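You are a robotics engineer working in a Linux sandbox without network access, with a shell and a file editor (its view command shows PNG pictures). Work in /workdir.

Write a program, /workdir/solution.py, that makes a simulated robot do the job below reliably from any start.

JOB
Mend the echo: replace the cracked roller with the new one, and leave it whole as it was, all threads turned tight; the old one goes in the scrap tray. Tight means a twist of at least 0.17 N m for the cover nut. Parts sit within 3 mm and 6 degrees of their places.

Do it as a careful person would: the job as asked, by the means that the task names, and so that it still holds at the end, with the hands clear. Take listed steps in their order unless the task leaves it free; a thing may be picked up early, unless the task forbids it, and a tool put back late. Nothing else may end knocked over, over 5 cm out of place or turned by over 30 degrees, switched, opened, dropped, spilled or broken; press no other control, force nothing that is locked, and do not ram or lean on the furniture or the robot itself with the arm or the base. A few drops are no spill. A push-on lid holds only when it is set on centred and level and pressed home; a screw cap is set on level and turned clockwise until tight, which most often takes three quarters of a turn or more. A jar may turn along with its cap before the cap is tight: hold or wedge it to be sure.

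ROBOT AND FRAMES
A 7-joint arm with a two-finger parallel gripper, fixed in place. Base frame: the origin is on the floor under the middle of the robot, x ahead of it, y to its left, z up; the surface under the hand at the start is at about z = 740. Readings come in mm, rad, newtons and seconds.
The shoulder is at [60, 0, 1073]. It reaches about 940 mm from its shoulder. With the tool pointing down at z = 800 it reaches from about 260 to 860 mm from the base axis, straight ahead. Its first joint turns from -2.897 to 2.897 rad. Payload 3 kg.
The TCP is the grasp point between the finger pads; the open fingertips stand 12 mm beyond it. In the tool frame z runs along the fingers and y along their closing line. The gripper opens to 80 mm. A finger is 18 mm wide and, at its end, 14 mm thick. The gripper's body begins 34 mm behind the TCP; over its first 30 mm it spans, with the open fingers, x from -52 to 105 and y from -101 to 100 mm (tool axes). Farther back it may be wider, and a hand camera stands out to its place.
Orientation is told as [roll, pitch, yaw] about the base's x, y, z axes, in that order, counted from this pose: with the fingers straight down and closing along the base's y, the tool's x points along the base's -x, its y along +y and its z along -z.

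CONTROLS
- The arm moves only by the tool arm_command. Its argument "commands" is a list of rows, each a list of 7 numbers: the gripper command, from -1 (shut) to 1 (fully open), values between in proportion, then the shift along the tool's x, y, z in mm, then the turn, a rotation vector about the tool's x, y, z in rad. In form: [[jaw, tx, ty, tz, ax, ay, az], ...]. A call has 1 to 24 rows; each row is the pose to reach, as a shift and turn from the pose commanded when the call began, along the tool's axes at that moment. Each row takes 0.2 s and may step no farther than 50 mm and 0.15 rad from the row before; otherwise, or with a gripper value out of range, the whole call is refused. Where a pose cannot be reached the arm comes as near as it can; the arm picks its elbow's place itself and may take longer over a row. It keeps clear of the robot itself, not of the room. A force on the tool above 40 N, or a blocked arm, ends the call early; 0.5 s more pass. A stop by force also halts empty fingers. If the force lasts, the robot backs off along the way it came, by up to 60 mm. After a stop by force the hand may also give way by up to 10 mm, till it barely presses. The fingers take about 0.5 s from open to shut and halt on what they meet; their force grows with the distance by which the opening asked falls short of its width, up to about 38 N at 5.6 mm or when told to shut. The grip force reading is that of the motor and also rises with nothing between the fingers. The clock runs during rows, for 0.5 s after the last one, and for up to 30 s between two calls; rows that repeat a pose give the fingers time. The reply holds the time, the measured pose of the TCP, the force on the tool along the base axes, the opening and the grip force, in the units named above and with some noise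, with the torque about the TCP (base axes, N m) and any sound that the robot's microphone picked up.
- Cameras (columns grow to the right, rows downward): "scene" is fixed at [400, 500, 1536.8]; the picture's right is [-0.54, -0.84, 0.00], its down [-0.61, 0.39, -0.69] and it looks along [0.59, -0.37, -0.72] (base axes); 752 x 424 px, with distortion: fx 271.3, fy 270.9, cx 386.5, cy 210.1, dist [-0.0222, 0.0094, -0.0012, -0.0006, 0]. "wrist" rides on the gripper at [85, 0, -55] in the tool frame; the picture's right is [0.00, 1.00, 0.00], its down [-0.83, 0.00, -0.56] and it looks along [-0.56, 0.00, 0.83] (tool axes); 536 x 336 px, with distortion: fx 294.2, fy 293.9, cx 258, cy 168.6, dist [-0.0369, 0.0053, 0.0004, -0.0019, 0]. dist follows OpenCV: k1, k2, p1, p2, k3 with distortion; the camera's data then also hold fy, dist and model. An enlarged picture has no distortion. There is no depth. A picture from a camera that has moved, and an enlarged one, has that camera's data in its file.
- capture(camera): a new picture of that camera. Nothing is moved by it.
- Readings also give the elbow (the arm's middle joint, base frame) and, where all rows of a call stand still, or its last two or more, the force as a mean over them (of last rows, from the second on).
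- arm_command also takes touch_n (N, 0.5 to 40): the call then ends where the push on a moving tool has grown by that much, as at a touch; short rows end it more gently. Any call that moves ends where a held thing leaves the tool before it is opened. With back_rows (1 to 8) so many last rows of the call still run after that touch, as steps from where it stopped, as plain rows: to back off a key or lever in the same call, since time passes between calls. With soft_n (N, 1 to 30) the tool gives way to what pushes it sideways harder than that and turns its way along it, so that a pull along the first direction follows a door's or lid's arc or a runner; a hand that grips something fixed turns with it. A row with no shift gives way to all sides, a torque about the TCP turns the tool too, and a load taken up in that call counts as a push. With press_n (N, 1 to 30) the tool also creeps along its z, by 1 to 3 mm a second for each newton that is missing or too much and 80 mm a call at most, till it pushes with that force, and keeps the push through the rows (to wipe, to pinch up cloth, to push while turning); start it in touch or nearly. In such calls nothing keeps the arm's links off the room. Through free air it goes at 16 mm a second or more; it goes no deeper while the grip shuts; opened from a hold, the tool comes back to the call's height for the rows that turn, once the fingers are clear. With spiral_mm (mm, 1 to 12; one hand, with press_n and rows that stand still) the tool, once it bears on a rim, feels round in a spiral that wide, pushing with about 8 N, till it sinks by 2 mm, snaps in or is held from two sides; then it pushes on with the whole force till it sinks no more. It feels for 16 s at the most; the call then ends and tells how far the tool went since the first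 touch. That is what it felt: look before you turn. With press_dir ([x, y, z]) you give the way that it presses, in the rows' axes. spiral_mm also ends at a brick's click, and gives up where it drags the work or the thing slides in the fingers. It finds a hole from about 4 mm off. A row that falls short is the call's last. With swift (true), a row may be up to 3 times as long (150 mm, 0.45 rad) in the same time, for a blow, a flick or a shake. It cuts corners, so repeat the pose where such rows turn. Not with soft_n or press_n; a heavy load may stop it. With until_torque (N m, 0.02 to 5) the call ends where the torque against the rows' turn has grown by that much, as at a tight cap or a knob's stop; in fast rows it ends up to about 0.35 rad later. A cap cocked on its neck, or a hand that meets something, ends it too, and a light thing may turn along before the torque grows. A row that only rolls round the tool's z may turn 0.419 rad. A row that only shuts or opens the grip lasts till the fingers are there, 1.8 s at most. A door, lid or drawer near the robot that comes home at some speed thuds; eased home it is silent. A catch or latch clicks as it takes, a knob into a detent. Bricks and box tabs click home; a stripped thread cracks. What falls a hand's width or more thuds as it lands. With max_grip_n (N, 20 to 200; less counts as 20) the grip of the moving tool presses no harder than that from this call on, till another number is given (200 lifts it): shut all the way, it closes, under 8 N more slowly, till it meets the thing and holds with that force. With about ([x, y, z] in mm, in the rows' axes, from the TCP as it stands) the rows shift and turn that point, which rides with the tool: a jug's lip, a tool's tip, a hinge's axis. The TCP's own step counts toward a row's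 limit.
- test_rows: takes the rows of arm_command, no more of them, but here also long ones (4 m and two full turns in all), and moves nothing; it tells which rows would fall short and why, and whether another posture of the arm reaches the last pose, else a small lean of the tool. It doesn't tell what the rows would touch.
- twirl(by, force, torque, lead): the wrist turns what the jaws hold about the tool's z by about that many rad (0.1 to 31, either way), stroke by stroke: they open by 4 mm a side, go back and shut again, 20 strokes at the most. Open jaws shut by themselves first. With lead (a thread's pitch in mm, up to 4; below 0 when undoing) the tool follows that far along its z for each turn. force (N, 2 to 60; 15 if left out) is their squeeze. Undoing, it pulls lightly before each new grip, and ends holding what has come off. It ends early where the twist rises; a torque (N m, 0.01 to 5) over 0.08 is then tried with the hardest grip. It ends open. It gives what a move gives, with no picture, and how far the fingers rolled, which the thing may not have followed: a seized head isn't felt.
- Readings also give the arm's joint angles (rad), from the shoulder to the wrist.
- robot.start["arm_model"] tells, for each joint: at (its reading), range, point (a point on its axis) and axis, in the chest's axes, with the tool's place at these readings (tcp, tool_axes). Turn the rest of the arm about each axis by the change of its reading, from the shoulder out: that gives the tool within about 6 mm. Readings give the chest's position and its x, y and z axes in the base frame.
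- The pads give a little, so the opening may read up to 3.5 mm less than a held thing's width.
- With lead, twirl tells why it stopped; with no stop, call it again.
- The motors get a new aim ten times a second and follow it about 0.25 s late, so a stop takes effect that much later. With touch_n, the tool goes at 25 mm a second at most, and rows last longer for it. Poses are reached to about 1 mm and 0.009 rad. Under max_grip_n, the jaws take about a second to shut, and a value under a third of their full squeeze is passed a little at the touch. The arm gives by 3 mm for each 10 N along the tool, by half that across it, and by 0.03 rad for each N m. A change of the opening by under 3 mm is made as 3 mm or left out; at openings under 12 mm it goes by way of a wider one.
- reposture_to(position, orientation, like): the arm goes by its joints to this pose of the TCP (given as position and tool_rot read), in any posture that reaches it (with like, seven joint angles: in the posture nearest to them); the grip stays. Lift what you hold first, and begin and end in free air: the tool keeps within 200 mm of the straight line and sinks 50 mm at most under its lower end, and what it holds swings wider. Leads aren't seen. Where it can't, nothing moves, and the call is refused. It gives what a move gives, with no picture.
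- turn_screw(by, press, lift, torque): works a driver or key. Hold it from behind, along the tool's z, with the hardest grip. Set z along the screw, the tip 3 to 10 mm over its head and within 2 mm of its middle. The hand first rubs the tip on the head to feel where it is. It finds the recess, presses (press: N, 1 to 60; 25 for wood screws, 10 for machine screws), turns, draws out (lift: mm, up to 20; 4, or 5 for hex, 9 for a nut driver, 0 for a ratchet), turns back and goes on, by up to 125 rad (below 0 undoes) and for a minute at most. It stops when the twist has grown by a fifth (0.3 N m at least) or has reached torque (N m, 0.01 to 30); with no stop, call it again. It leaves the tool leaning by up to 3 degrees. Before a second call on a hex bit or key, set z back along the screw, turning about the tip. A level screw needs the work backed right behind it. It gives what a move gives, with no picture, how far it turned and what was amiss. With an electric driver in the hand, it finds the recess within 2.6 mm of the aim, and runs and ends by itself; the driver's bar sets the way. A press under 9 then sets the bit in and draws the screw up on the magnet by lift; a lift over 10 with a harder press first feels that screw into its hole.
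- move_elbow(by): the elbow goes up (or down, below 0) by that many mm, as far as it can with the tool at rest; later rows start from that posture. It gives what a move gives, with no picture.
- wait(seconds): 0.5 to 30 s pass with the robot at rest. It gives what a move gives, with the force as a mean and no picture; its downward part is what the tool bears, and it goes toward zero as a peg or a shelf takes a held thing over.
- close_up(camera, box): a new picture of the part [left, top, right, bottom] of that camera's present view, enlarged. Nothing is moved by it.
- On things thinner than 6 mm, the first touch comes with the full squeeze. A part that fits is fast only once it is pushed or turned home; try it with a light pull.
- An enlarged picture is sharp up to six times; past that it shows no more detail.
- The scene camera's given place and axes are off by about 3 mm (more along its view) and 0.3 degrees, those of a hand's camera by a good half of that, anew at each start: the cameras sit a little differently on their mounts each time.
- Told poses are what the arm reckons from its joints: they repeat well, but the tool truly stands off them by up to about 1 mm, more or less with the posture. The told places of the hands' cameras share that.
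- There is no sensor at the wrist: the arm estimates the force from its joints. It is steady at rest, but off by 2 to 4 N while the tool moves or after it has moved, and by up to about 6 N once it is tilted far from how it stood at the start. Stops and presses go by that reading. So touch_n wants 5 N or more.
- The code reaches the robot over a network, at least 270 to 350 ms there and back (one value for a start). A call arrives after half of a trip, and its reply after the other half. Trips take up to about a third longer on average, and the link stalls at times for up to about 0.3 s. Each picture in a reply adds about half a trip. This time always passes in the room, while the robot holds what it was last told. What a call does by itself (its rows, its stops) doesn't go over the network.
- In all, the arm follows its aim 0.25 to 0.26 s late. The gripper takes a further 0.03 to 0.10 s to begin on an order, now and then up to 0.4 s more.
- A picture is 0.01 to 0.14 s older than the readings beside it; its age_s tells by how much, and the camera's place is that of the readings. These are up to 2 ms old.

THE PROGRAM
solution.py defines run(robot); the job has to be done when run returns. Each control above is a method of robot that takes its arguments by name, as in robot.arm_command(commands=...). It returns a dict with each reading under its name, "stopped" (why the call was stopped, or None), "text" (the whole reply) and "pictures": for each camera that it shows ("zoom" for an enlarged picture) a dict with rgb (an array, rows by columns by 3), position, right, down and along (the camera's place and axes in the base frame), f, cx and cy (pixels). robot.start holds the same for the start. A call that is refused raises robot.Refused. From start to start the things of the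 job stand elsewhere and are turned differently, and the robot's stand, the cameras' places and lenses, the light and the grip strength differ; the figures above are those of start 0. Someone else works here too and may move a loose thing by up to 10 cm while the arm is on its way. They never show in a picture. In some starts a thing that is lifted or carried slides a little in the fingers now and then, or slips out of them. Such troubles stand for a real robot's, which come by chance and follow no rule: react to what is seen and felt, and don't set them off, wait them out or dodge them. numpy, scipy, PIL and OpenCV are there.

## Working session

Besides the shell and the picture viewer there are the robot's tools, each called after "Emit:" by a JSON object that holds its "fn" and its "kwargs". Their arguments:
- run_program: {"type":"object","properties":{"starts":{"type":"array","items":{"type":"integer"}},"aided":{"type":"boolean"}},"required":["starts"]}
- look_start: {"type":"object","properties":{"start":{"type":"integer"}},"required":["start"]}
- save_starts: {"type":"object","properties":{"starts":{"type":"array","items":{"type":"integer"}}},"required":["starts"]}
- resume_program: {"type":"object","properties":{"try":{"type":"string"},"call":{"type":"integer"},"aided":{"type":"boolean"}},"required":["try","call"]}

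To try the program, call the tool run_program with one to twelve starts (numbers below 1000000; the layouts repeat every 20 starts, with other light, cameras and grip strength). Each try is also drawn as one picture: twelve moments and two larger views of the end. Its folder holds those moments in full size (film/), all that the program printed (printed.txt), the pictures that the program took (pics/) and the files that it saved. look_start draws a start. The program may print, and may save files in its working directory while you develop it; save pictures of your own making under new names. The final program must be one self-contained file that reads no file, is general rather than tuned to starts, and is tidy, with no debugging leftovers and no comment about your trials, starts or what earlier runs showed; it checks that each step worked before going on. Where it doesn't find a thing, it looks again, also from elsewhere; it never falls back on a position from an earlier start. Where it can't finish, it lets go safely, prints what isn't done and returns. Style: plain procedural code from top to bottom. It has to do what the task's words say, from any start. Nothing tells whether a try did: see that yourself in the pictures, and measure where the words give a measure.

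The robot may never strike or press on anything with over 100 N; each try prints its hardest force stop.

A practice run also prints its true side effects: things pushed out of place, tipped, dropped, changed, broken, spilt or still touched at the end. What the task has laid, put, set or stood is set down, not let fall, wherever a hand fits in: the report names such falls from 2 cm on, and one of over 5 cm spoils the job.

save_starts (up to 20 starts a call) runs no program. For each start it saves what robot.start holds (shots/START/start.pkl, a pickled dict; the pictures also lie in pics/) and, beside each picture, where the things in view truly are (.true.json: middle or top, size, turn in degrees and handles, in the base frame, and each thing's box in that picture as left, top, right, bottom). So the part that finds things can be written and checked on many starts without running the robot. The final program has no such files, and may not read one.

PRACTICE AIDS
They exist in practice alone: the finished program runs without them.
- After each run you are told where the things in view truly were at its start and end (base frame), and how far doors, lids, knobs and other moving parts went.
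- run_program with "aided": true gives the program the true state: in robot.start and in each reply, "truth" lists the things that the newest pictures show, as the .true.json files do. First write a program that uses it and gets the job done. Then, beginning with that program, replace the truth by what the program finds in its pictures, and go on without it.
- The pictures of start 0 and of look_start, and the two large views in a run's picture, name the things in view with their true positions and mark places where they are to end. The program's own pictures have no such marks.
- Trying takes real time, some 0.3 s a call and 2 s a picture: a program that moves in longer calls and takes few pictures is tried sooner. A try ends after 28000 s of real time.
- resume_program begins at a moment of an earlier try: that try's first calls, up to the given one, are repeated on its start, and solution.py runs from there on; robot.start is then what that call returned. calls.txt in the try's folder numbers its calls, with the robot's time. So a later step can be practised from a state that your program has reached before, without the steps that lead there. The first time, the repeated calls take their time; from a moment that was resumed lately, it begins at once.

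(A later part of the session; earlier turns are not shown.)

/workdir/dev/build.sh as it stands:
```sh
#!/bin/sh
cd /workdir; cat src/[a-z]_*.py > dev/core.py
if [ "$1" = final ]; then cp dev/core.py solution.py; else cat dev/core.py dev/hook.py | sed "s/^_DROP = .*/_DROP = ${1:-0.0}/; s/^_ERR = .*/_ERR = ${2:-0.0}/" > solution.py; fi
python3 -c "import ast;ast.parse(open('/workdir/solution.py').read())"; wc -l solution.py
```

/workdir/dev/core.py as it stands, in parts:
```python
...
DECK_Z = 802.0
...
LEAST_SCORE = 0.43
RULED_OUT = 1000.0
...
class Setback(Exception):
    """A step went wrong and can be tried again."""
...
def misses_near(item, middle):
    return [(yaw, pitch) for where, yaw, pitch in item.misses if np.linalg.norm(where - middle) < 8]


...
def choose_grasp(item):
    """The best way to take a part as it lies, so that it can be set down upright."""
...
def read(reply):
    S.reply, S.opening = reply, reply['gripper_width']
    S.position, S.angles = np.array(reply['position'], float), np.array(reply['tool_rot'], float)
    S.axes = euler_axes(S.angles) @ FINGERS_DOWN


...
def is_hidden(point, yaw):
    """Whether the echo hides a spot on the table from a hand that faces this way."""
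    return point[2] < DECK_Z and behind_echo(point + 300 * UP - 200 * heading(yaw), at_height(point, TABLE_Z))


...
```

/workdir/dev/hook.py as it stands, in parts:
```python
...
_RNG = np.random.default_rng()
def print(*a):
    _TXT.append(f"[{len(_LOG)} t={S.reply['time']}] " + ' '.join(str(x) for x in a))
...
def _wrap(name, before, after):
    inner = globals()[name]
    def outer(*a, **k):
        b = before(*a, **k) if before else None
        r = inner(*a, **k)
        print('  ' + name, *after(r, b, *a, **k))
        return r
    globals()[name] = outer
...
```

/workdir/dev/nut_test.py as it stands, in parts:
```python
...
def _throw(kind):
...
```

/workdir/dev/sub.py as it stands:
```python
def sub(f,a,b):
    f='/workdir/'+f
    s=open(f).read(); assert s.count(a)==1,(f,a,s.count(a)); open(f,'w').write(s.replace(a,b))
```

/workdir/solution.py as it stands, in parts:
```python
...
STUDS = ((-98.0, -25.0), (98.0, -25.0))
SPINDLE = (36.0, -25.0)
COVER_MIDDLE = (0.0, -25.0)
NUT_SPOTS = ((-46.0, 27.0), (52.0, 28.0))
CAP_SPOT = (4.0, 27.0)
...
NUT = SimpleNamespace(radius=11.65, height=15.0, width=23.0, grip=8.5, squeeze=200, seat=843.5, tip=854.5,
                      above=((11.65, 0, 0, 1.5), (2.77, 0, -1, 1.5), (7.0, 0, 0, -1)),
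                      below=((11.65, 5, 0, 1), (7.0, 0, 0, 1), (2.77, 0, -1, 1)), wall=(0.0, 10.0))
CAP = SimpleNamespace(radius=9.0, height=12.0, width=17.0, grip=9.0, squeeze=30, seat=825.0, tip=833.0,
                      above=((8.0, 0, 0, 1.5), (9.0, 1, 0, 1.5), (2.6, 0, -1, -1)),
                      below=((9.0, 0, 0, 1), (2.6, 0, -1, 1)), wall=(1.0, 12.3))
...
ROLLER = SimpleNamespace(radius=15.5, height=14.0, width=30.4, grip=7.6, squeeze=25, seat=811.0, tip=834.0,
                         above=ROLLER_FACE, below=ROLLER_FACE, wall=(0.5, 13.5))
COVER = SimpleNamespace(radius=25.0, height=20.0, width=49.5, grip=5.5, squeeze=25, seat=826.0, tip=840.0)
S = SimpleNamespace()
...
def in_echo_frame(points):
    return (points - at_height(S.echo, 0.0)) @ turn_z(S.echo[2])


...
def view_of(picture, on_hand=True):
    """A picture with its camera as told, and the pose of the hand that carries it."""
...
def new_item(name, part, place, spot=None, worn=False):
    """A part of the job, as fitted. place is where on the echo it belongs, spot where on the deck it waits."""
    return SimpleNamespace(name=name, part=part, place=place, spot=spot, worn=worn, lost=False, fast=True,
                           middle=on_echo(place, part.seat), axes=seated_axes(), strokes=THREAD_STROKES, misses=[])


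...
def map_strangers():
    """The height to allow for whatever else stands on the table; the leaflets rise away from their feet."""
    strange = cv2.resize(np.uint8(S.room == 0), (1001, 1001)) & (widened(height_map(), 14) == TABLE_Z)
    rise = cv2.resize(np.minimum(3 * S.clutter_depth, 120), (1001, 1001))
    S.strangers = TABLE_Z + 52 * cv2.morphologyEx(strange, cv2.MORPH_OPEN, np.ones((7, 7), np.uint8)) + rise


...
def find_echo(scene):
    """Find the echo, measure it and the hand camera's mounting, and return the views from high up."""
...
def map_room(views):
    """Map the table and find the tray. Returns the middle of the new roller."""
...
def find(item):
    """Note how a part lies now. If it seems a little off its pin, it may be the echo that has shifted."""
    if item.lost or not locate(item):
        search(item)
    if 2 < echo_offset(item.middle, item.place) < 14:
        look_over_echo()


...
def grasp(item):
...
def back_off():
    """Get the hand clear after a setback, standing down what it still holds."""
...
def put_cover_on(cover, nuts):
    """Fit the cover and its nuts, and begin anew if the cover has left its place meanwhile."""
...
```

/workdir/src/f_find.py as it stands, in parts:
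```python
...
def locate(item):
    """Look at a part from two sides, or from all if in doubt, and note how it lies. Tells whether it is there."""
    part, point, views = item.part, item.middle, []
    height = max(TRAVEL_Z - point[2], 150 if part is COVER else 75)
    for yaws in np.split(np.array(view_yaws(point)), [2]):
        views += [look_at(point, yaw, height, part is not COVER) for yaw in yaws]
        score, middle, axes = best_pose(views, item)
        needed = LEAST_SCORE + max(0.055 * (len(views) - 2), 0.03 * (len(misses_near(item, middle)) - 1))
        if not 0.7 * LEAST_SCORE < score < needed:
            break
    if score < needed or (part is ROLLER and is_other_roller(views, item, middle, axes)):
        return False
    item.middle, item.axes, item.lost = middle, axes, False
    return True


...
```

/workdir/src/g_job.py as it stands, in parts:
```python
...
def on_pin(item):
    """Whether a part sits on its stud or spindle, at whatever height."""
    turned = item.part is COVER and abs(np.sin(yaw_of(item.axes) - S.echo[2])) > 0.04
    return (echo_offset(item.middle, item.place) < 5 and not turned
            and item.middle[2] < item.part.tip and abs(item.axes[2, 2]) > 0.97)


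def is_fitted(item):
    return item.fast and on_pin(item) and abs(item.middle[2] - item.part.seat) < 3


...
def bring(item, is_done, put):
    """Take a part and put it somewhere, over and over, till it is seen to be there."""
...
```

```bash
cd /workdir && cat src/g_job.py
```

```text
# ---------------------------------------------------------------- where a part is

def on_pin(item):
    """Whether a part sits on its stud or spindle, at whatever height."""
    turned = item.part is COVER and abs(np.sin(yaw_of(item.axes) - S.echo[2])) > 0.04
    return (echo_offset(item.middle, item.place) < 5 and not turned
            and item.middle[2] < item.part.tip and abs(item.axes[2, 2]) > 0.97)


def is_fitted(item):
    return item.fast and on_pin(item) and abs(item.middle[2] - item.part.seat) < 3


def is_off(item):
    """Whether a nut is off its stud and off the cover."""
    return not on_pin(item) and item.middle[2] < COVER.seat


def is_aside(item):
    """Whether a part waits on its spot on the deck or lies on the table."""
    if item.spot and echo_offset(item.middle, item.spot) < 8:
        return item.axes[2, 2] > 0.97
    return echo_distance(item.middle + surface_of(item.part, 6.0) @ item.axes.T, knobs=0).min() > -3


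def in_tray(item):
    inside = (item.middle - at_height(S.tray, TABLE_Z)) @ turn_z(S.tray[2])
    return abs(inside[:2]).max() < 42 and inside[2] < 24


def is_scrapped(item):
    check_tray()
    return in_tray(item)


# ---------------------------------------------------------------- taking and setting down

def lower_round(tcp, yaw, pitch):
    """Bring the open fingers down round a part."""
    move(tcp + 20 * UP, yaw, pitch, touch_n=10)
    move(tcp, yaw, pitch, step=2.5, touch_n=8)
    if np.linalg.norm((S.position - tcp) / (4, 4, 7)) > 1:
        raise Setback('the fingers met something on their way down')


def aim_at(item, yaw, height, opening):
    """Take a last look from over a part and note its exact place."""
    part = item.part
    view = look_at(item.middle, yaw, height, part is not COVER, opening)
    score, middle, axes = fit_pose([view], part, item.middle, item.axes, sliding(part, item.axes, 4), 0.5)
    if on_pin(item):
        check_echo(view if part is COVER else look())
        item.middle = on_echo(item.place, item.middle[2])
    elif not is_hidden(item.middle, yaw):
        if score < 0.7 * LEAST_SCORE:
            raise Setback(f'the {item.name} is not where it was')
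        item.middle, item.axes = middle, axes


def align_held():
    """The pads have turned the held part till its sides lie along them."""
    if S.held_width == S.held.part.width:
        up = unit(S.held_axes[:, 2] * [1, 0, 1])
        S.held_axes = np.stack([np.cross((0, 1, 0), up), (0, 1, 0), up], -1)


def pressing(force):
    return dict(press_n=force, press_dir=(-UP @ S.axes).tolist())


def drag(item, way):
    """Slide a part into the open with the fingertips on its top."""
    item.misses.append((item.middle, way.yaw, way.pitch))
    travel(way.tcp + 120 * UP, way.yaw, way.pitch, way.opening)
    if move(way.tcp + 10 * UP, way.yaw, way.pitch, touch_n=10):
        move(way.tcp - 5 * UP, way.yaw, way.pitch, touch_n=6)
        move(S.position + way.shift, step=8, **pressing(7))
        item.middle = item.middle + way.shift
    rise(TRAVEL_Z)


def grasp(item):
    grip, old_yaw = choose_grasp(item), yaw_of(item.axes)
    if grip.cost >= RULED_OUT and item.middle[2] < TABLE_Z + 17:
        way = choose_drag(item)
        if way.cost < RULED_OUT:
            drag(item, way)
            raise Setback(f'there was no room to take the {item.name}')
    item.misses.append((item.middle, grip.yaw, grip.pitch))
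    aim_at(item, grip.yaw, 160 if grip.pitch else 130 if item.part is COVER else 72, grip.opening)
    tcp, yaw = item.middle + grip.offset, grip.yaw + wrap(yaw_of(item.axes) - old_yaw)
    if grip.pitch:
        travel(tcp + 120 * UP, yaw, grip.pitch)
    else:
        move(tcp + 60 * UP, yaw)
    lower_round(tcp, yaw, grip.pitch)
    send([[jaw, 0, 0, 0, 0, 0, 0] for jaw in (jaw_for(grip.span - 2), -1)], max_grip_n=item.part.squeeze)
    if not grip.width - 3 < S.opening < grip.span + 3:
        raise Setback(f'the fingers missed the {item.name}')
    item.misses.clear()
    note_hold(item, grip.width)
    align_held()
    if not rise(S.position[2] + 15, step=6, touch_n=35 if item.part is CAP else 12):
        note_release()
        raise Setback(f'the {item.name} does not come loose')


def let_go():
    note_release()
    set_grip(S.opening + 10)
    rise(max(TRAVEL_Z, S.position[2] + 40))


def set_down(tcp, yaw, pitch):
    """Lower the held part till it stands, and let go."""
    item = S.held
    carry(tcp + 10 * UP, yaw, pitch)
    if move(tcp + 7 * UP, yaw, pitch, touch_n=7):
        move(tcp - 6 * UP * (abs(pitch) < 0.3), yaw, pitch, step=1.5, touch_n=6)
    floor = tcp[2] + (S.axes @ S.held_middle)[2]
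    let_go()
    item.middle[2] = floor


def level_pitch():
    """The tool's pitch at which the held part is upright, or None if it is held too askew for that."""
    pitch = levelling_pitch(S.held.part, S.held_axes)
    if abs(pitch) > 0.15 or S.held_width != S.held.part.width:
        return None
    return pitch if abs(pitch) > 0.03 else 0.0


def set_aside():
    """Stand the held part on its spot on the deck, or on the table, as upright as the hand can."""
    item, pitch = S.held, level_pitch()
    if item.spot and pitch is not None and map_value(widened(height_map(), 16), on_echo(item.spot, 0.0)) < 813:
        yaw = S.echo[2] + np.pi / 2
        return set_down(resting_tcps(on_echo(item.spot, 0.0), DECK_Z, yaw, pitch), yaw, pitch)
    cost, *pose = table_place()
    if cost >= RULED_OUT:
        raise Unfinished(f'there is no room on the table for the {item.name}')
    return set_down(*pose)


def scrap():
    set_down(*tray_place()[1:])


# ---------------------------------------------------------------- the nuts

def nut_tcp(item):
    return at_height(item.middle, NUT.seat + 5 * (1 - min(item.strokes / THREAD_STROKES, 1)) + NUT.grip)


def first_yaw(item, sense):
    """The tool's yaw at which a stroke begins; sense 1 tightens."""
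    return azimuth(on_echo(item.place, 0.0)) + 0.3 + sense * np.pi / 2


def stroke(sense, sink=0.0, **options):
    """Shut the fingers on a nut and turn it half a turn."""
    turns = [[-1, 0, 0, sink, 0, 0, sense * np.pi * k / 8] for k in (1, 2, 3, 4, 5, 6, 7, 8, 8)]
    shutting = [[jaw_for(NUT.width - 2), 0, 0, 0, 0, 0, 0], [-1, 0, 0, sink, 0, 0, 0]]
    done = send(shutting + turns, max_grip_n=NUT.squeeze, **options)
    if done and abs(S.opening - NUT.width) > 3:
        raise Setback('the fingers missed the cover nut')
    return done


def swing_back(item, sense):
    """Let go of the nut, which has drawn the hand towards its axis, and turn back to the start of a stroke."""
    if echo_offset(S.position, item.place) > 6:
        raise Setback('the cover nut is not on its stud')
    item.middle = at_height((item.middle + S.position) / 2, item.middle[2])
    jaw, tcp, yaw = jaw_for(NUT.width + 9), nut_tcp(item), first_yaw(item, sense)
    turn = wrist_turn(S.angles[2], tcp) - wrist_turn(yaw, tcp)
    send([[jaw, 0, 0, 0, 0, 0, angle] for angle in np.linspace(0, turn, int(abs(turn) / 0.4) + 2)])
    move(tcp, yaw)


def unscrew(item):
    """Turn a nut till a light pull lifts it off its stud."""
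    yaw = first_yaw(item, -1)
    aim_at(item, yaw, 72, NUT.width + 10)
    lower_round(nut_tcp(item), yaw, 0.0)
    for _ in range(2 * THREAD_STROKES):
        if stroke(-1):
            item.strokes = max(item.strokes - 1, 0)
            item.middle = nut_tcp(item) - NUT.grip * UP
            if item.strokes == 0:
                note_hold(item, NUT.width)
                if rise(S.position[2] + 5, touch_n=7):
                    return
                S.held = None
        swing_back(item, -1)
    raise Setback('the cover nut does not come off')


def tighten(item):
    """Run a nut down till its twist has stopped the hand three times, then as far on as the grip can turn it."""
    stops, is_tight = 0, False
    for _ in range(3 * THREAD_STROKES):
        start = S.angles[2]
        if item.strokes < THREAD_STROKES:
            item.strokes += stroke(1, sink=1.0 * (item.strokes < 2))
        elif stops == 3:
            is_tight = stroke(1)
        elif not stroke(1, until_torque=0.22):
            stops += 'torque' in S.stopped and abs(wrap(start - S.angles[2])) < 1.4
        swing_back(item, 1)
        if is_tight:
            return
    raise Setback('the cover nut does not get tight')


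# ---------------------------------------------------------------- fitting a part

def fitting_yaw(item):
    if item.part is COVER:
        return yaw_of(seated_axes())
    return first_yaw(item, 1) if item.part is NUT else S.echo[2] + np.pi / 2


def tcp_over_pin(item, z, pitch):
    return on_echo(item.place, z) - tool_axes(fitting_yaw(item), pitch) @ S.held_middle


def slide_on(item, pitch):
    """Lower the held part over its pin, feeling for it where needed. Tells whether it went all the way."""
    part, yaw = item.part, fitting_yaw(item)
    end = tcp_over_pin(item, part.seat + 5 * (part is NUT), pitch)
    for z in (part.tip + 7, part.tip + 3):
        move(tcp_over_pin(item, z, pitch), yaw, pitch, touch_n=8)
    S.heard = ''
    if move(end + 4 * UP, yaw, pitch, touch_n=6):
        move(end - 4 * UP, yaw, pitch, step=1.5, touch_n=6)
    if S.position[2] > end[2] + 2 and part is not CAP:
        send([[-1, 0, 0, 0, 0, 0, 0]] * 10, **pressing(8))
    if S.position[2] > end[2] + 2 or part is CAP:
        send([[-1, 0, 0, 0, 0, 0, 0]] * 4, spiral_mm=4, **pressing(12 if part is CAP else 8))
    off = S.position - end
    return np.linalg.norm(off[:2]) < 5 and -4.5 < off[2] < 2.5 and (part is not CAP or 'snap' in S.heard)


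def fit():
    """Put the held part in its place on the echo; one that is held askew is first stood on the table."""
    item = S.held
    for _ in range(3):
        pitch = level_pitch()
        if pitch is None:
            break
        carry(tcp_over_pin(item, item.part.tip + 10, pitch), fitting_yaw(item), pitch)
        if item.part is not COVER:
            check_echo(look())
        inspect_held()
        pitch = level_pitch()
        if pitch is not None and slide_on(item, pitch):
            if item.part is NUT:
                note_release().middle = on_echo(item.place, NUT.seat)
                tighten(item)
                rise(TRAVEL_Z)
            else:
                let_go()
            item.middle, item.axes, item.fast = on_echo(item.place, item.part.seat), seated_axes(), True
            return
    set_aside()


# ---------------------------------------------------------------- the job

def back_off():
    """Get the hand clear after a setback, standing down what it still holds."""
    if S.held is not None:
        set_aside()
    else:
        set_grip(min(S.opening + 10, 80))
        rise(max(TRAVEL_Z, S.position[2]))


def take_stock():
    """After a setback, see how the echo and its cover stand now."""
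    look_over_echo()
    for item in S.items:
        if item.part is COVER:
            find(item)


def bring(item, is_done, put):
    """Take a part and put it somewhere, over and over, till it is seen to be there."""
    troubled = False
    for _ in range(16):
        try:
            if troubled:
                troubled = False
                back_off()
                take_stock()
            find(item)
            if is_done(item):
                return
            item.fast = False
            if item.part is NUT and on_pin(item):
                unscrew(item)
            else:
                grasp(item)
            put()
        except (Setback, S.robot.Refused) as reason:
            print(f'Trying again: {reason}')
            troubled = True
    raise Unfinished(f'the {item.name} could not be put in its place')


def take_cover_off(cover, nuts):
    for nut in nuts:
        try:
            bring(nut, is_off, set_aside)
        except Missing:
            if nut.fast:
                raise
            print('A cover nut is out of sight; it may lie under the cover.')
    for item in (cover, *nuts):
        if item.lost or not is_aside(item):
            bring(item, is_aside, set_aside)


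def put_cover_on(cover, nuts):
    """Fit the cover and its nuts, and begin anew if the cover has left its place meanwhile."""
    for _ in range(3):
        bring(cover, is_fitted, fit)
        for nut in nuts:
            bring(nut, lambda item: is_fitted(item) or not is_fitted(cover), fit)
        find(cover)
        if all(map(is_fitted, (cover, *nuts))):
            return
        take_cover_off(cover, nuts)
    raise Unfinished('the head cover does not stay in its place')


def mend():
    views = find_echo(view_of(S.robot.start['pictures']['scene'], on_hand=False))
    new_middle = map_room(views)
    nuts = [new_item('cover nut', NUT, stud, spot) for stud, spot in zip(STUDS, NUT_SPOTS)]
    cover = new_item('head cover', COVER, COVER_MIDDLE)
    cap = new_item('roller cap', CAP, SPINDLE, CAP_SPOT)
    old = new_item('cracked roller', ROLLER, SPINDLE, worn=True)
    new = new_item('new roller', ROLLER, SPINDLE)
    new.middle = new_middle
    S.items = [*nuts, cover, cap, old, new]
    map_strangers()
    take_cover_off(cover, nuts)
    bring(cap, is_aside, set_aside)
    bring(old, is_scrapped, scrap)
    bring(new, is_fitted, fit)
    bring(cap, is_fitted, fit)
    put_cover_on(cover, nuts)
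    bring(old, is_scrapped, scrap)


def withdraw():
    """Stand down whatever is still held, in the tray if nowhere else, and take the hand clear."""
    for put in (set_aside, set_aside, scrap):
        if S.held is not None:
            with suppress(Setback, Unfinished, S.robot.Refused):
                put()
    with suppress(Setback, Unfinished, S.robot.Refused):
        back_off()
        rise(1000.0)


def run(robot):
    S.robot, S.items, S.held, S.mount, S.heard = robot, [], None, np.zeros(6), ''
    read(robot.start)
    S.jaw, S.first_view = jaw_for(S.opening), view_of(robot.start['pictures']['wrist'])
    try:
        mend()
        print('The new roller is in, the echo is closed and the cracked roller is in the scrap tray.')
    except Exception as reason:
        undone = [item.name for item in S.items if not (in_tray if item.worn else is_fitted)(item)]
        print(f'Not done: {reason}. Not in place:', ', '.join(undone) if S.items else 'both rollers')
    withdraw()
```

```bash
cd /workdir && cp -r src src_v44 && python3 - <<'EOF'
exec(open('dev/sub.py').read())
sub('src/g_job.py', '''    """Take a last look from over a part and note its exact place."""''',
 '''    """Take a last look from over a part and note its exact place. One found twice in a place may just be hidden."""''')
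sub('src/g_job.py', '''    elif not is_hidden(item.middle, yaw):
        if score < 0.7 * LEAST_SCORE:
            raise Setback(f'the {item.name} is not where it was')
        item.middle, item.axes = middle, axes
''', '''    elif not is_hidden(item.middle, yaw):
        if score >= 0.7 * LEAST_SCORE:
            item.middle, item.axes = middle, axes
        elif len(misses_near(item, item.middle)) < 2:
            raise Setback(f'the {item.name} is not where it was')
''')
sub('src/f_find.py', 'if not 0.7 * LEAST_SCORE < score < needed:', 'if not 0.6 * LEAST_SCORE < score < needed:')
sub('src/g_job.py', '''def in_tray(item):''', '''def is_hemmed_in(item):
    """Whether a loose part lies on the deck with no room round it for the fingers."""
    return not on_pin(item) and item.middle[2] > DECK_Z and choose_grasp(item).cost >= RULED_OUT


def in_tray(item):''')
sub('src/g_job.py', '''    """Fit the cover and its nuts, and begin anew if the cover has left its place meanwhile."""
    for _ in range(3):
        bring(cover, is_fitted, fit)
        for nut in nuts:
            bring(nut, lambda item: is_fitted(item) or not is_fitted(cover), fit)
''', '''    """Fit the cover and its nuts. Begin anew if the cover leaves its place, or hides or hems in a dropped nut."""
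    for _ in range(3):
        bring(cover, is_fitted, fit)
        for nut in nuts:
            with suppress(Missing):
                bring(nut, lambda item: is_fitted(item) or not is_fitted(cover) or is_hemmed_in(item), fit)
            if not is_fitted(nut):
                break
''')
EOF
awk 'length>120{print FILENAME": "FNR}' src/*.py; cat dev/nut_test.py; cat dev/hook.py; ls runs | tail -8
```

```text
# ======== nut drop test ========
_wrap('choose_drag', None, lambda r, b, item: (in_echo_frame(item.middle), round(r.cost), r.shift, round(wrist_turn(r.yaw, r.tcp), 2), r.pitch))
def _throw(kind):
    item = S.held; maps = clearance_maps(item)
    for _ in range(50):
        if kind == 'wall':
            g = _RNG.uniform(14, 35); u = _RNG.uniform(-1, 1)
            spot = [(119 + g, 60 * u), (-119 - g, 60 * u), (100 * u, 79 + g)][_RNG.integers(3)]
            pitches = (0.0,)
        else:
            spot = (_RNG.uniform(-85, 85), _RNG.uniform(14, 45)); pitches = (0.95,)
        opts = [(z + 0.01 * c, z, yaw, p) for z in np.arange(770, 900, 5.0) for yaw in S.echo[2] + np.arange(4) * np.pi / 2 for p in pitches
                for c in hand_cost(maps, on_echo(spot, z)[None], yaw, p, 40) if c < 500 and z > (830 if kind != 'wall' else 0)]
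        if opts and 330 < reach_of(on_echo(spot, 0)) < 760: break
    _, z, yaw, p = min(opts)
    carry(on_echo(spot, z + 10), yaw, p); move(on_echo(spot, z), yaw, p)
    print('   INJECT', kind, np.round(spot), z)
    note_release().lost = True
    set_grip(S.opening + 10); rise(TRAVEL_Z + 20)
def _mend():
    views = find_echo(view_of(S.robot.start['pictures']['scene'], on_hand=False))
    new_middle = map_room(views)
    nuts = [new_item('cover nut', NUT, stud, spot) for stud, spot in zip(STUDS, NUT_SPOTS)]
    cover = new_item('head cover', COVER, COVER_MIDDLE)
    new = new_item('new roller', ROLLER, SPINDLE)
    new.middle = new_middle
    S.items = [*nuts, cover, new]
    map_strangers()
    nut = nuts[_RNG.integers(2)]
    bring(nut, is_off, set_aside)
    for k in range(_ROUNDS):
        print('=== round', k)
        grasp(nut); _throw(_KINDS[k % len(_KINDS)])
        bring(nut, lambda item: echo_offset(item.middle, item.spot) < 8 and item.axes[2, 2] > 0.97, set_aside)
        print('=== done', k)
_ROUNDS, _KINDS = 4, ('deck', 'wall')


# ======== development hook ========
import pickle as _pickle, builtins as _b, sys as _sys, traceback as _tb
np.set_printoptions(precision=2, suppress=True, linewidth=200)
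_LOG, _TXT = [], []
_DROP = 0.0
_HITS, _WHO = 2, 'nut'
_RNG = np.random.default_rng()
def print(*a):
    _TXT.append(f"[{len(_LOG)} t={S.reply['time']}] " + ' '.join(str(x) for x in a))
class _Spy:
    def __init__(self, robot): self._r = robot; self.start = robot.start; self.Refused = robot.Refused
    def __getattr__(self, name):
        def call(**kw):
            f = _sys._getframe(1); stack = []
            while f and f.f_code.co_name != 'run': stack += [f.f_code.co_name] * (f.f_code.co_name != 'outer'); f = f.f_back
            if name == 'arm_command' and 'carry' in stack and len(kw['commands']) > 3 and getattr(S.held, 'hit', 0) < _HITS and _WHO in S.held.name and _RNG.random() < _DROP:
                S.held.hit = getattr(S.held, 'hit', 0) + 1
                rows = kw['commands']; k = int(_RNG.integers(0, len(rows) - 1)); j = jaw_for(S.opening + 9)
                kw = dict(kw, commands=rows[:k] + [[j] + q[1:] for q in rows[k:k + 2]] + [[j] + rows[k + 1][1:]] * 2 + [[-1] + rows[k + 1][1:]] * 6)
                kw['commands'] = kw['commands'][:24]
                print('   INJECT', S.held.name, k, len(rows))
                r = self._r.arm_command(**kw)
                if r['gripper_width'] > S.held_width - 4: r = self._r.arm_command(commands=[[-1, 0, 0, 0, 0, 0, 0]])
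            else:
                r = getattr(self._r, name)(**kw)
            e = dict(name=name, kw=kw, reply=dict(r), stack=stack[::-1])
            if name in ('capture', 'close_up'):
                e['state'] = dict(position=S.position, axes=S.axes, opening=S.opening, mount=np.array(S.mount), echo=getattr(S, 'echo', None),
                    held=getattr(S.held, 'name', None), held_middle=getattr(S, 'held_middle', None), tray=getattr(S, 'tray', None), held_axes=getattr(S, 'held_axes', None),
                    items=[dict(vars(i), part=None, middle=np.array(i.middle)) for i in getattr(S, 'items', [])])
            _LOG.append(e)
            if r.get('stopped') and 'as much as was asked' not in str(r['stopped']) or r.get('heard') or 'out of reach' in r.get('text', ''):
                print('   !!', '>'.join(stack[::-1][1:]), str(r.get('stopped'))[:110], r.get('heard'), r.get('position'), 'REACH' * ('out of reach' in r['text']))
            return r
        return call
def _wrap(name, before, after):
    inner = globals()[name]
    def outer(*a, **k):
        b = before(*a, **k) if before else None
        r = inner(*a, **k)
        print('  ' + name, *after(r, b, *a, **k))
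        return r
    globals()[name] = outer
_tilt = lambda axes: round(np.degrees(np.arccos(np.clip(axes[2, 2], -1, 1))))
_wrap('best_pose', None, lambda r, b, views, item: (item.name, round(r[0], 2), r[1], r[1] - item.middle, 'tilt', _tilt(r[2])))
_wrap('calibrate', None, lambda r, b, views: (S.echo, S.mount, r))
_wrap('check_echo', lambda v: S.echo, lambda r, b, v: ((S.echo - b) * [1, 1, 57.3],))
_wrap('choose_grasp', None, lambda r, b, item: (item.name, round(r.cost, 1), r.offset, round(wrist_turn(r.yaw, item.middle), 2), r.pitch, round(r.span), r.width))
_wrap('choose_place', None, lambda r, b, *a: (S.held.name, round(r[0], 1), r[1], round(wrist_turn(r[2], r[1]), 2), round(r[3], 2)))
_wrap('inspect_held', lambda: S.held_middle, lambda r, b: (S.held.name, S.held_middle - b))
_wrap('slide_on', None, lambda r, b, item, pitch: (item.name, r, S.position - tcp_over_pin(item, item.part.seat + 5 * (item.part is NUT), pitch), pitch))
_wrap('likeliest', None, lambda r, b, views, item, around, half, *a: (item.name, half, *[f"| {g[0]:.2f} {g[1].round()} {g[2][2, 2]:.1f}" for g in r if half > 30]))
_ERR = 0.0
_slide = slide_on
def slide_on(item, pitch):
    if _ERR:
        e = _RNG.uniform(0.3, 1) * _ERR * heading(_RNG.uniform(0, 7)); S.echo = S.echo + e; print('   ERR', e)
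    return _slide(item, pitch)
_mend = mend
def mend():
    try: _mend()
    except Exception:
        _TXT.append(_tb.format_exc()); raise
_run = run
def run(robot):
    try:
        _run(_Spy(robot))
    except Exception:
        _TXT.append(_tb.format_exc())
    open('log.txt', 'w').write('\n'.join(_TXT) + '\n')
    _pickle.dump(dict(log=_LOG, start=robot.start), open('log.pkl', 'wb'))
    _b.print(_TXT[-1][-300:] if _TXT else '')
044_start20
044_start21
044_start25
044_start26
044_start28
044_start32
044_start33
044_start34
```

```bash
cd /workdir && python3 - <<'EOF'
exec(open('dev/sub.py').read())
sub('src/g_job.py', "return item.fast and on_pin(item) and abs(item.middle[2] - item.part.seat) < 3",
 "return item.fast and not item.lost and on_pin(item) and abs(item.middle[2] - item.part.seat) < 3")
EOF
grep -h "choose_grasp" runs/04[0-4]_*/log.txt runs/03[5-8]_*/log.txt 2>/dev/null | awk '{c=$(NF-0); for(i=1;i<=NF;i++) if($i=="nut"){print $(i+1)}}' | sort -n | awk '{a[NR]=$1} END{print NR, a[int(NR*.5)], a[int(NR*.9)], a[int(NR*.97)], a[NR]}'
grep -c "choose_grasp cover nut 1[0-9][0-9][0-9]" runs/0[34]*/log.txt | grep -v ":0"
ls runs/044_start25; grep -n "choose_grasp\|INJECT\|===" runs/044_start25/log.txt | head -30
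```

```text
308 9.6 269.7 1171.6 1208.8
runs/042_start24/log.txt:5
runs/043_start22/log.txt:2
runs/043_start27/log.txt:4
runs/043_start29/log.txt:1
runs/043_start30/log.txt:2
runs/044_start25/log.txt:9
runs/044_start26/log.txt:3
calls.txt
film
film.png
log.pkl
log.txt
pics
printed.txt
solution.py
5:[67 t=146.3] === round 0
6:[67 t=146.3]   choose_grasp cover nut 9.7 [0.  0.  8.5] 0.22 0.0 23 23.0
7:[77 t=168.2]    INJECT deck [-76.  23.] 855.0
12:[94 t=230.6]   choose_grasp cover nut 15.6 [ 0.  0. 10.] 0.46 0.0 23 23.0
14:[111 t=270.0] === done 0
15:[111 t=270.0] === round 1
16:[111 t=270.0]   choose_grasp cover nut 9.5 [0.  0.  8.5] 0.35 0.0 23 23.0
17:[121 t=292.3]    INJECT deck [78. 16.] 855.0
22:[138 t=357.4]   choose_grasp cover nut 23.2 [3.21 3.15 8.5 ] 0.35 0.0 23 23.0
24:[155 t=398.1] === done 1
25:[155 t=398.1] === round 2
26:[155 t=398.1]   choose_grasp cover nut 9.6 [0.  0.  8.5] 0.22 0.0 23 23.0
27:[165 t=419.9]    INJECT deck [74. 27.] 855.0
32:[182 t=484.9] === done 2
33:[182 t=484.9] === round 3
34:[182 t=484.9]   choose_grasp cover nut 9.4 [0.  0.  8.5] 0.34 0.0 23 23.0
35:[192 t=514.7]    INJECT deck [-80.  40.] 835.0
40:[209 t=577.1]   choose_grasp cover nut 192.0 [0.  0.  4.5] -0.27 0.2 27 15.0
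53:[251 t=734.6]   choose_grasp cover nut 1139.7 [0. 0. 6.] 1.49 0.0 23 23.0
60:[271 t=797.6]   choose_grasp cover nut 1164.6 [0.  0.  7.5] -1.66 0.2 23 23.0
67:[290 t=852.7]   choose_grasp cover nut 1169.7 [0. 0. 6.] 1.47 0.0 23 23.0
77:[316 t=930.2]   choose_grasp cover nut 1171.1 [0. 0. 3.] -0.13 0.2 15 15.0
86:[341 t=1021.3]   choose_grasp cover nut 1174.3 [0. 0. 3.] -0.09 0.45 15 15.0
95:[366 t=1115.0]   choose_grasp cover nut 1174.8 [0. 0. 3.] 3.05 -0.2 15 15.0
104:[392 t=1218.0]   choose_grasp cover nut 1177.7 [0. 0. 6.] -0.08 0.0 15 15.0
113:[417 t=1311.2]   choose_grasp cover nut 1179.3 [0. 0. 3.] 3.17 -0.42 18 15.0
122:[443 t=1416.2]   choose_grasp cover nut 1182.7 [0. 0. 3.] 0.33 0.32 23 15.0
```

```bash
cd /workdir && for r in 042_start24 043_start22 043_start27 043_start29 043_start30 044_start26; do echo == $r; grep -n -A4 "choose_grasp cover nut 1[0-9][0-9][0-9]" runs/$r/log.txt | cut -c1-190 | head -24; done
```

```text
== 042_start24
75:[384 t=937.5]   choose_grasp cover nut 1151.4 [0.  0.  8.5] -0.83 0.75 23 23.0
76-[387 t=946.3] Trying again: the cover nut is not where it was
77-[392 t=954.5]   check_echo [-0.45  0.11  0.02]
78-[396 t=960.1]   likeliest head cover 16
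79-[396 t=960.1]   best_pose head cover 0.8 [568.19  53.56 826.  ] [-0.31  0.37  0.  ] tilt 0
--
81:[400 t=976.3]   choose_grasp cover nut 1178.8 [ 2.8  -3.52  8.5 ] -0.83 -0.32 23 23.0
82-[403 t=985.9] Trying again: the cover nut is not where it was
83-[408 t=994.2]   check_echo [-0.11  0.01 -0.01]
84-[412 t=999.7]   likeliest head cover 16
85-[412 t=999.7]   best_pose head cover 0.8 [568.17  53.58 826.  ] [-0.02  0.01  0.  ] tilt 0
--
87:[416 t=1015.5]   choose_grasp cover nut 1181.4 [0.  0.  8.5] -0.83 0.75 23 23.0
88-[419 t=1024.8] Trying again: the cover nut is not where it was
89-[424 t=1032.8]   check_echo [ 0.05 -0.08 -0.02]
90-[428 t=1038.1]   likeliest head cover 16
91-[428 t=1038.1]   best_pose head cover 0.79 [567.85  53.51 826.  ] [-0.33 -0.06  0.  ] tilt 0
--
93:[432 t=1053.8]   choose_grasp cover nut 1204.3 [0.  0.  8.5] -0.83 0.32 23 23.0
94-[435 t=1062.8] Trying again: the cover nut is not where it was
95-[440 t=1071.2]   check_echo [0.13 0.06 0.02]
96-[444 t=1076.6]   likeliest head cover 16
97-[444 t=1076.6]   best_pose head cover 0.8 [568.21  53.56 826.  ] [0.36 0.05 0.  ] tilt 0
--
== 043_start22
53:[289 t=760.6]   choose_grasp cover nut 1171.6 [-3.24  3.13  8.5 ] 1.89 0.75 23 23.0
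54-[289 t=760.6]   choose_drag [-133.07  -18.11  747.5 ] 58 [-50.  50.   0.] 2.01 0.95
55-[297 t=792.0] Trying again: there was no room to take the cover nut
56-[302 t=799.8]   check_echo [-0.28 -0.31  0.06]
57-[306 t=805.2]   likeliest head cover 16
--
64:[324 t=888.1]   choose_grasp cover nut 1171.6 [-3.24  3.12  8.5 ] 1.89 0.75 23 23.0
65-[324 t=888.1]   choose_drag [-133.48  -17.17  747.5 ] 88 [-50.  50.   0.] 2.01 0.95
66-[332 t=922.9] Trying again: there was no room to take the cover nut
67-[337 t=930.3]   check_echo [0.17 0.08 0.  ]
68-[341 t=935.6]   likeliest head cover 16
== 043_start27
39:[196 t=531.2]   choose_grasp cover nut 1045.0 [0.  0.  8.5] 0.4 0.0 23 23.0
40-[196 t=531.2]   choose_drag [ 38.18  95.24 747.5 ] 1037 [80. 70.  0.] 0.4 0.0
41-[202 t=556.0] Trying again: the fingers met something on their way down
42-[207 t=562.0]   check_echo [-0.13 -0.06 -0.01]
43-[211 t=567.3]   likeliest head cover 16
--
46:[217 t=591.2]   choose_grasp cover nut 1056.8 [3.02 3.34 8.5 ] 0.4 0.45 23 23.0
47-[217 t=591.2]   choose_drag [ 38.15  95.35 747.5 ] 81 [80. 70.  0.] 0.4 0.6
48-[224 t=612.9] Trying again: there was no room to take the cover nut
49-[229 t=619.1]   check_echo [ 0.24 -0.    0.01]
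50-[233 t=624.3]   likeliest head cover 16
--
57:[253 t=719.8]   choose_grasp cover nut 1054.5 [0.  0.  8.5] 0.4 0.2 23 23.0
58-[253 t=719.8]   choose_drag [ 38.22  96.87 747.5 ] 61 [80. 60.  0.] 0.4 0.6
59-[260 t=751.1] Trying again: there was no room to take the cover nut
60-[265 t=756.9]   check_echo [-0.02 -0.12 -0.01]
61-[269 t=762.3]   likeliest head cover 16
--
83:[346 t=986.7]   choose_grasp cover nut 1057.2 [0.  0.  8.5] 1.52 0.0 23 23.0
84-[346 t=986.7]   choose_drag [-140.04   44.54  747.5 ] 49 [10. 80.  0.] 1.12 0.75
85-[353 t=1018.0] Trying again: there was no room to take the cover nut
86-[358 t=1024.1]   check_echo [-0.05 -0.21  0.04]
87-[362 t=1029.3]   likeliest head cover 16
== 043_start29
32:[166 t=425.4]   choose_grasp cover nut 1049.9 [0.  0.  8.5] 1.83 0.75 23 23.0
33-[166 t=425.4]   choose_drag [-141.43    7.4   747.5 ] 15 [-50.  40.   0.] 1.56 0.85
34-[173 t=456.5] Trying again: there was no room to take the cover nut
35-[178 t=463.4]   check_echo [-0.15  0.13  0.02]
36-[182 t=468.8]   likeliest head cover 16
== 043_start30
20:[114 t=288.8]   choose_grasp cover nut 1071.3 [0.  0.  8.5] 0.37 0.0 23 23.0
21-[120 t=308.8] Trying again: the fingers met something on their way down
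22-[125 t=314.1]   check_echo [-0.04  0.06  0.03]
23-[129 t=319.3]   likeliest head cover 16
24-[129 t=319.3]   best_pose head cover 0.79 [536.32 116.99 826.  ] [-0.   -0.32  0.  ] tilt 0
--
70:[327 t=867.0]   choose_grasp cover nut 1054.6 [ 4.5  -0.09  8.5 ] 2.93 0.0 23 23.0
71-[327 t=867.0]   choose_drag [146.66  47.7  747.5 ] 66 [ 30. -40.   0.] 2.93 -0.32
72-[333 t=893.9] Trying again: there was no room to take the cover nut
73-[338 t=901.4]   check_echo [-0.27  0.18  0.03]
74-[342 t=906.5]   likeliest head cover 16
== 044_start26
56:[253 t=742.0]   choose_grasp cover nut 1169.0 [0. 0. 3.] -0.85 -0.2 26 15.0
57-[253 t=742.0]   choose_drag [-135.9   -32.92  751.65] 51 [-70. -30.   0.] 2.02 0.85
58-[260 t=775.5] Trying again: there was no room to take the cover nut
59-[265 t=782.9]   check_echo [0.33 0.34 0.03]
60-[269 t=788.5]   likeliest head cover 16
--
67:[288 t=877.8]   choose_grasp cover nut 1164.2 [0.  0.  4.5] 2.27 0.6 26 15.0
68-[288 t=877.8]   choose_drag [-141.26  -37.08  751.65] 15 [-70. -20.   0.] 2.92 0.95
69-[296 t=913.9] Trying again: there was no room to take the cover nut
70-[301 t=922.5]   check_echo [-0.31 -0.07 -0.02]
71-[305 t=928.3]   likeliest head cover 16
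--
78:[323 t=1017.3]   choose_grasp cover nut 1154.2 [0.  0.  4.5] 2.4 0.75 24 15.0
79-[323 t=1017.3]   choose_drag [-142.18  -37.93  751.65] 44 [-60. -30.   0.] 2.65 0.85
80-[331 t=1054.1] Trying again: there was no room to take the cover nut
81-[336 t=1062.3]   check_echo [-0.11 -0.14  0.02]
82-[340 t=1067.9]   likeliest head cover 16
```

```bash
cd /workdir && python3 - <<'EOF'
s = open('dev/nut_test.py').read()
i = s.index('def _mend():')
s = s[:i] + '''_wrap('is_hemmed_in', None, lambda r, b, item: (r, in_echo_frame(item.middle)))
_wrap('take_cover_off', None, lambda r, b, *a: ('DONE',))
def _mend():
    views = find_echo(view_of(S.robot.start['pictures']['scene'], on_hand=False))
    new_middle = map_room(views)
    nuts = [new_item('cover nut', NUT, stud, spot) for stud, spot in zip(STUDS, NUT_SPOTS)]
    cover = new_item('head cover', COVER, COVER_MIDDLE)
    cap = new_item('roller cap', CAP, SPINDLE, CAP_SPOT)
    old = new_item('cracked roller', ROLLER, SPINDLE, worn=True)
    new = new_item('new roller', ROLLER, SPINDLE)
    new.middle = new_middle
    S.items = [*nuts, cover, cap, old, new]
    map_strangers()
    for nut in nuts:
        bring(nut, is_off, set_aside)
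    for k, nut in enumerate(nuts):
        print('=== throw', k)
        try:
            find(nut); grasp(nut); _throw('deck')
        except Setback as e:
            print('=== setback', e); back_off()
    put_cover_on(cover, nuts)
    print('=== done')
'''
s = s.replace("spot = (_RNG.uniform(-85, 85), _RNG.uniform(14, 45))", "spot = (_RNG.choice([-1, 1]) * _RNG.uniform(55, 88), _RNG.uniform(12, 42))")
open('dev/nut_test2.py', 'w').write(s)
EOF
dev/build.sh && cat dev/nut_test2.py >> solution.py && python3 -c "import ast;ast.parse(open('/workdir/solution.py').read())"
```

```text
1626 solution.py
```

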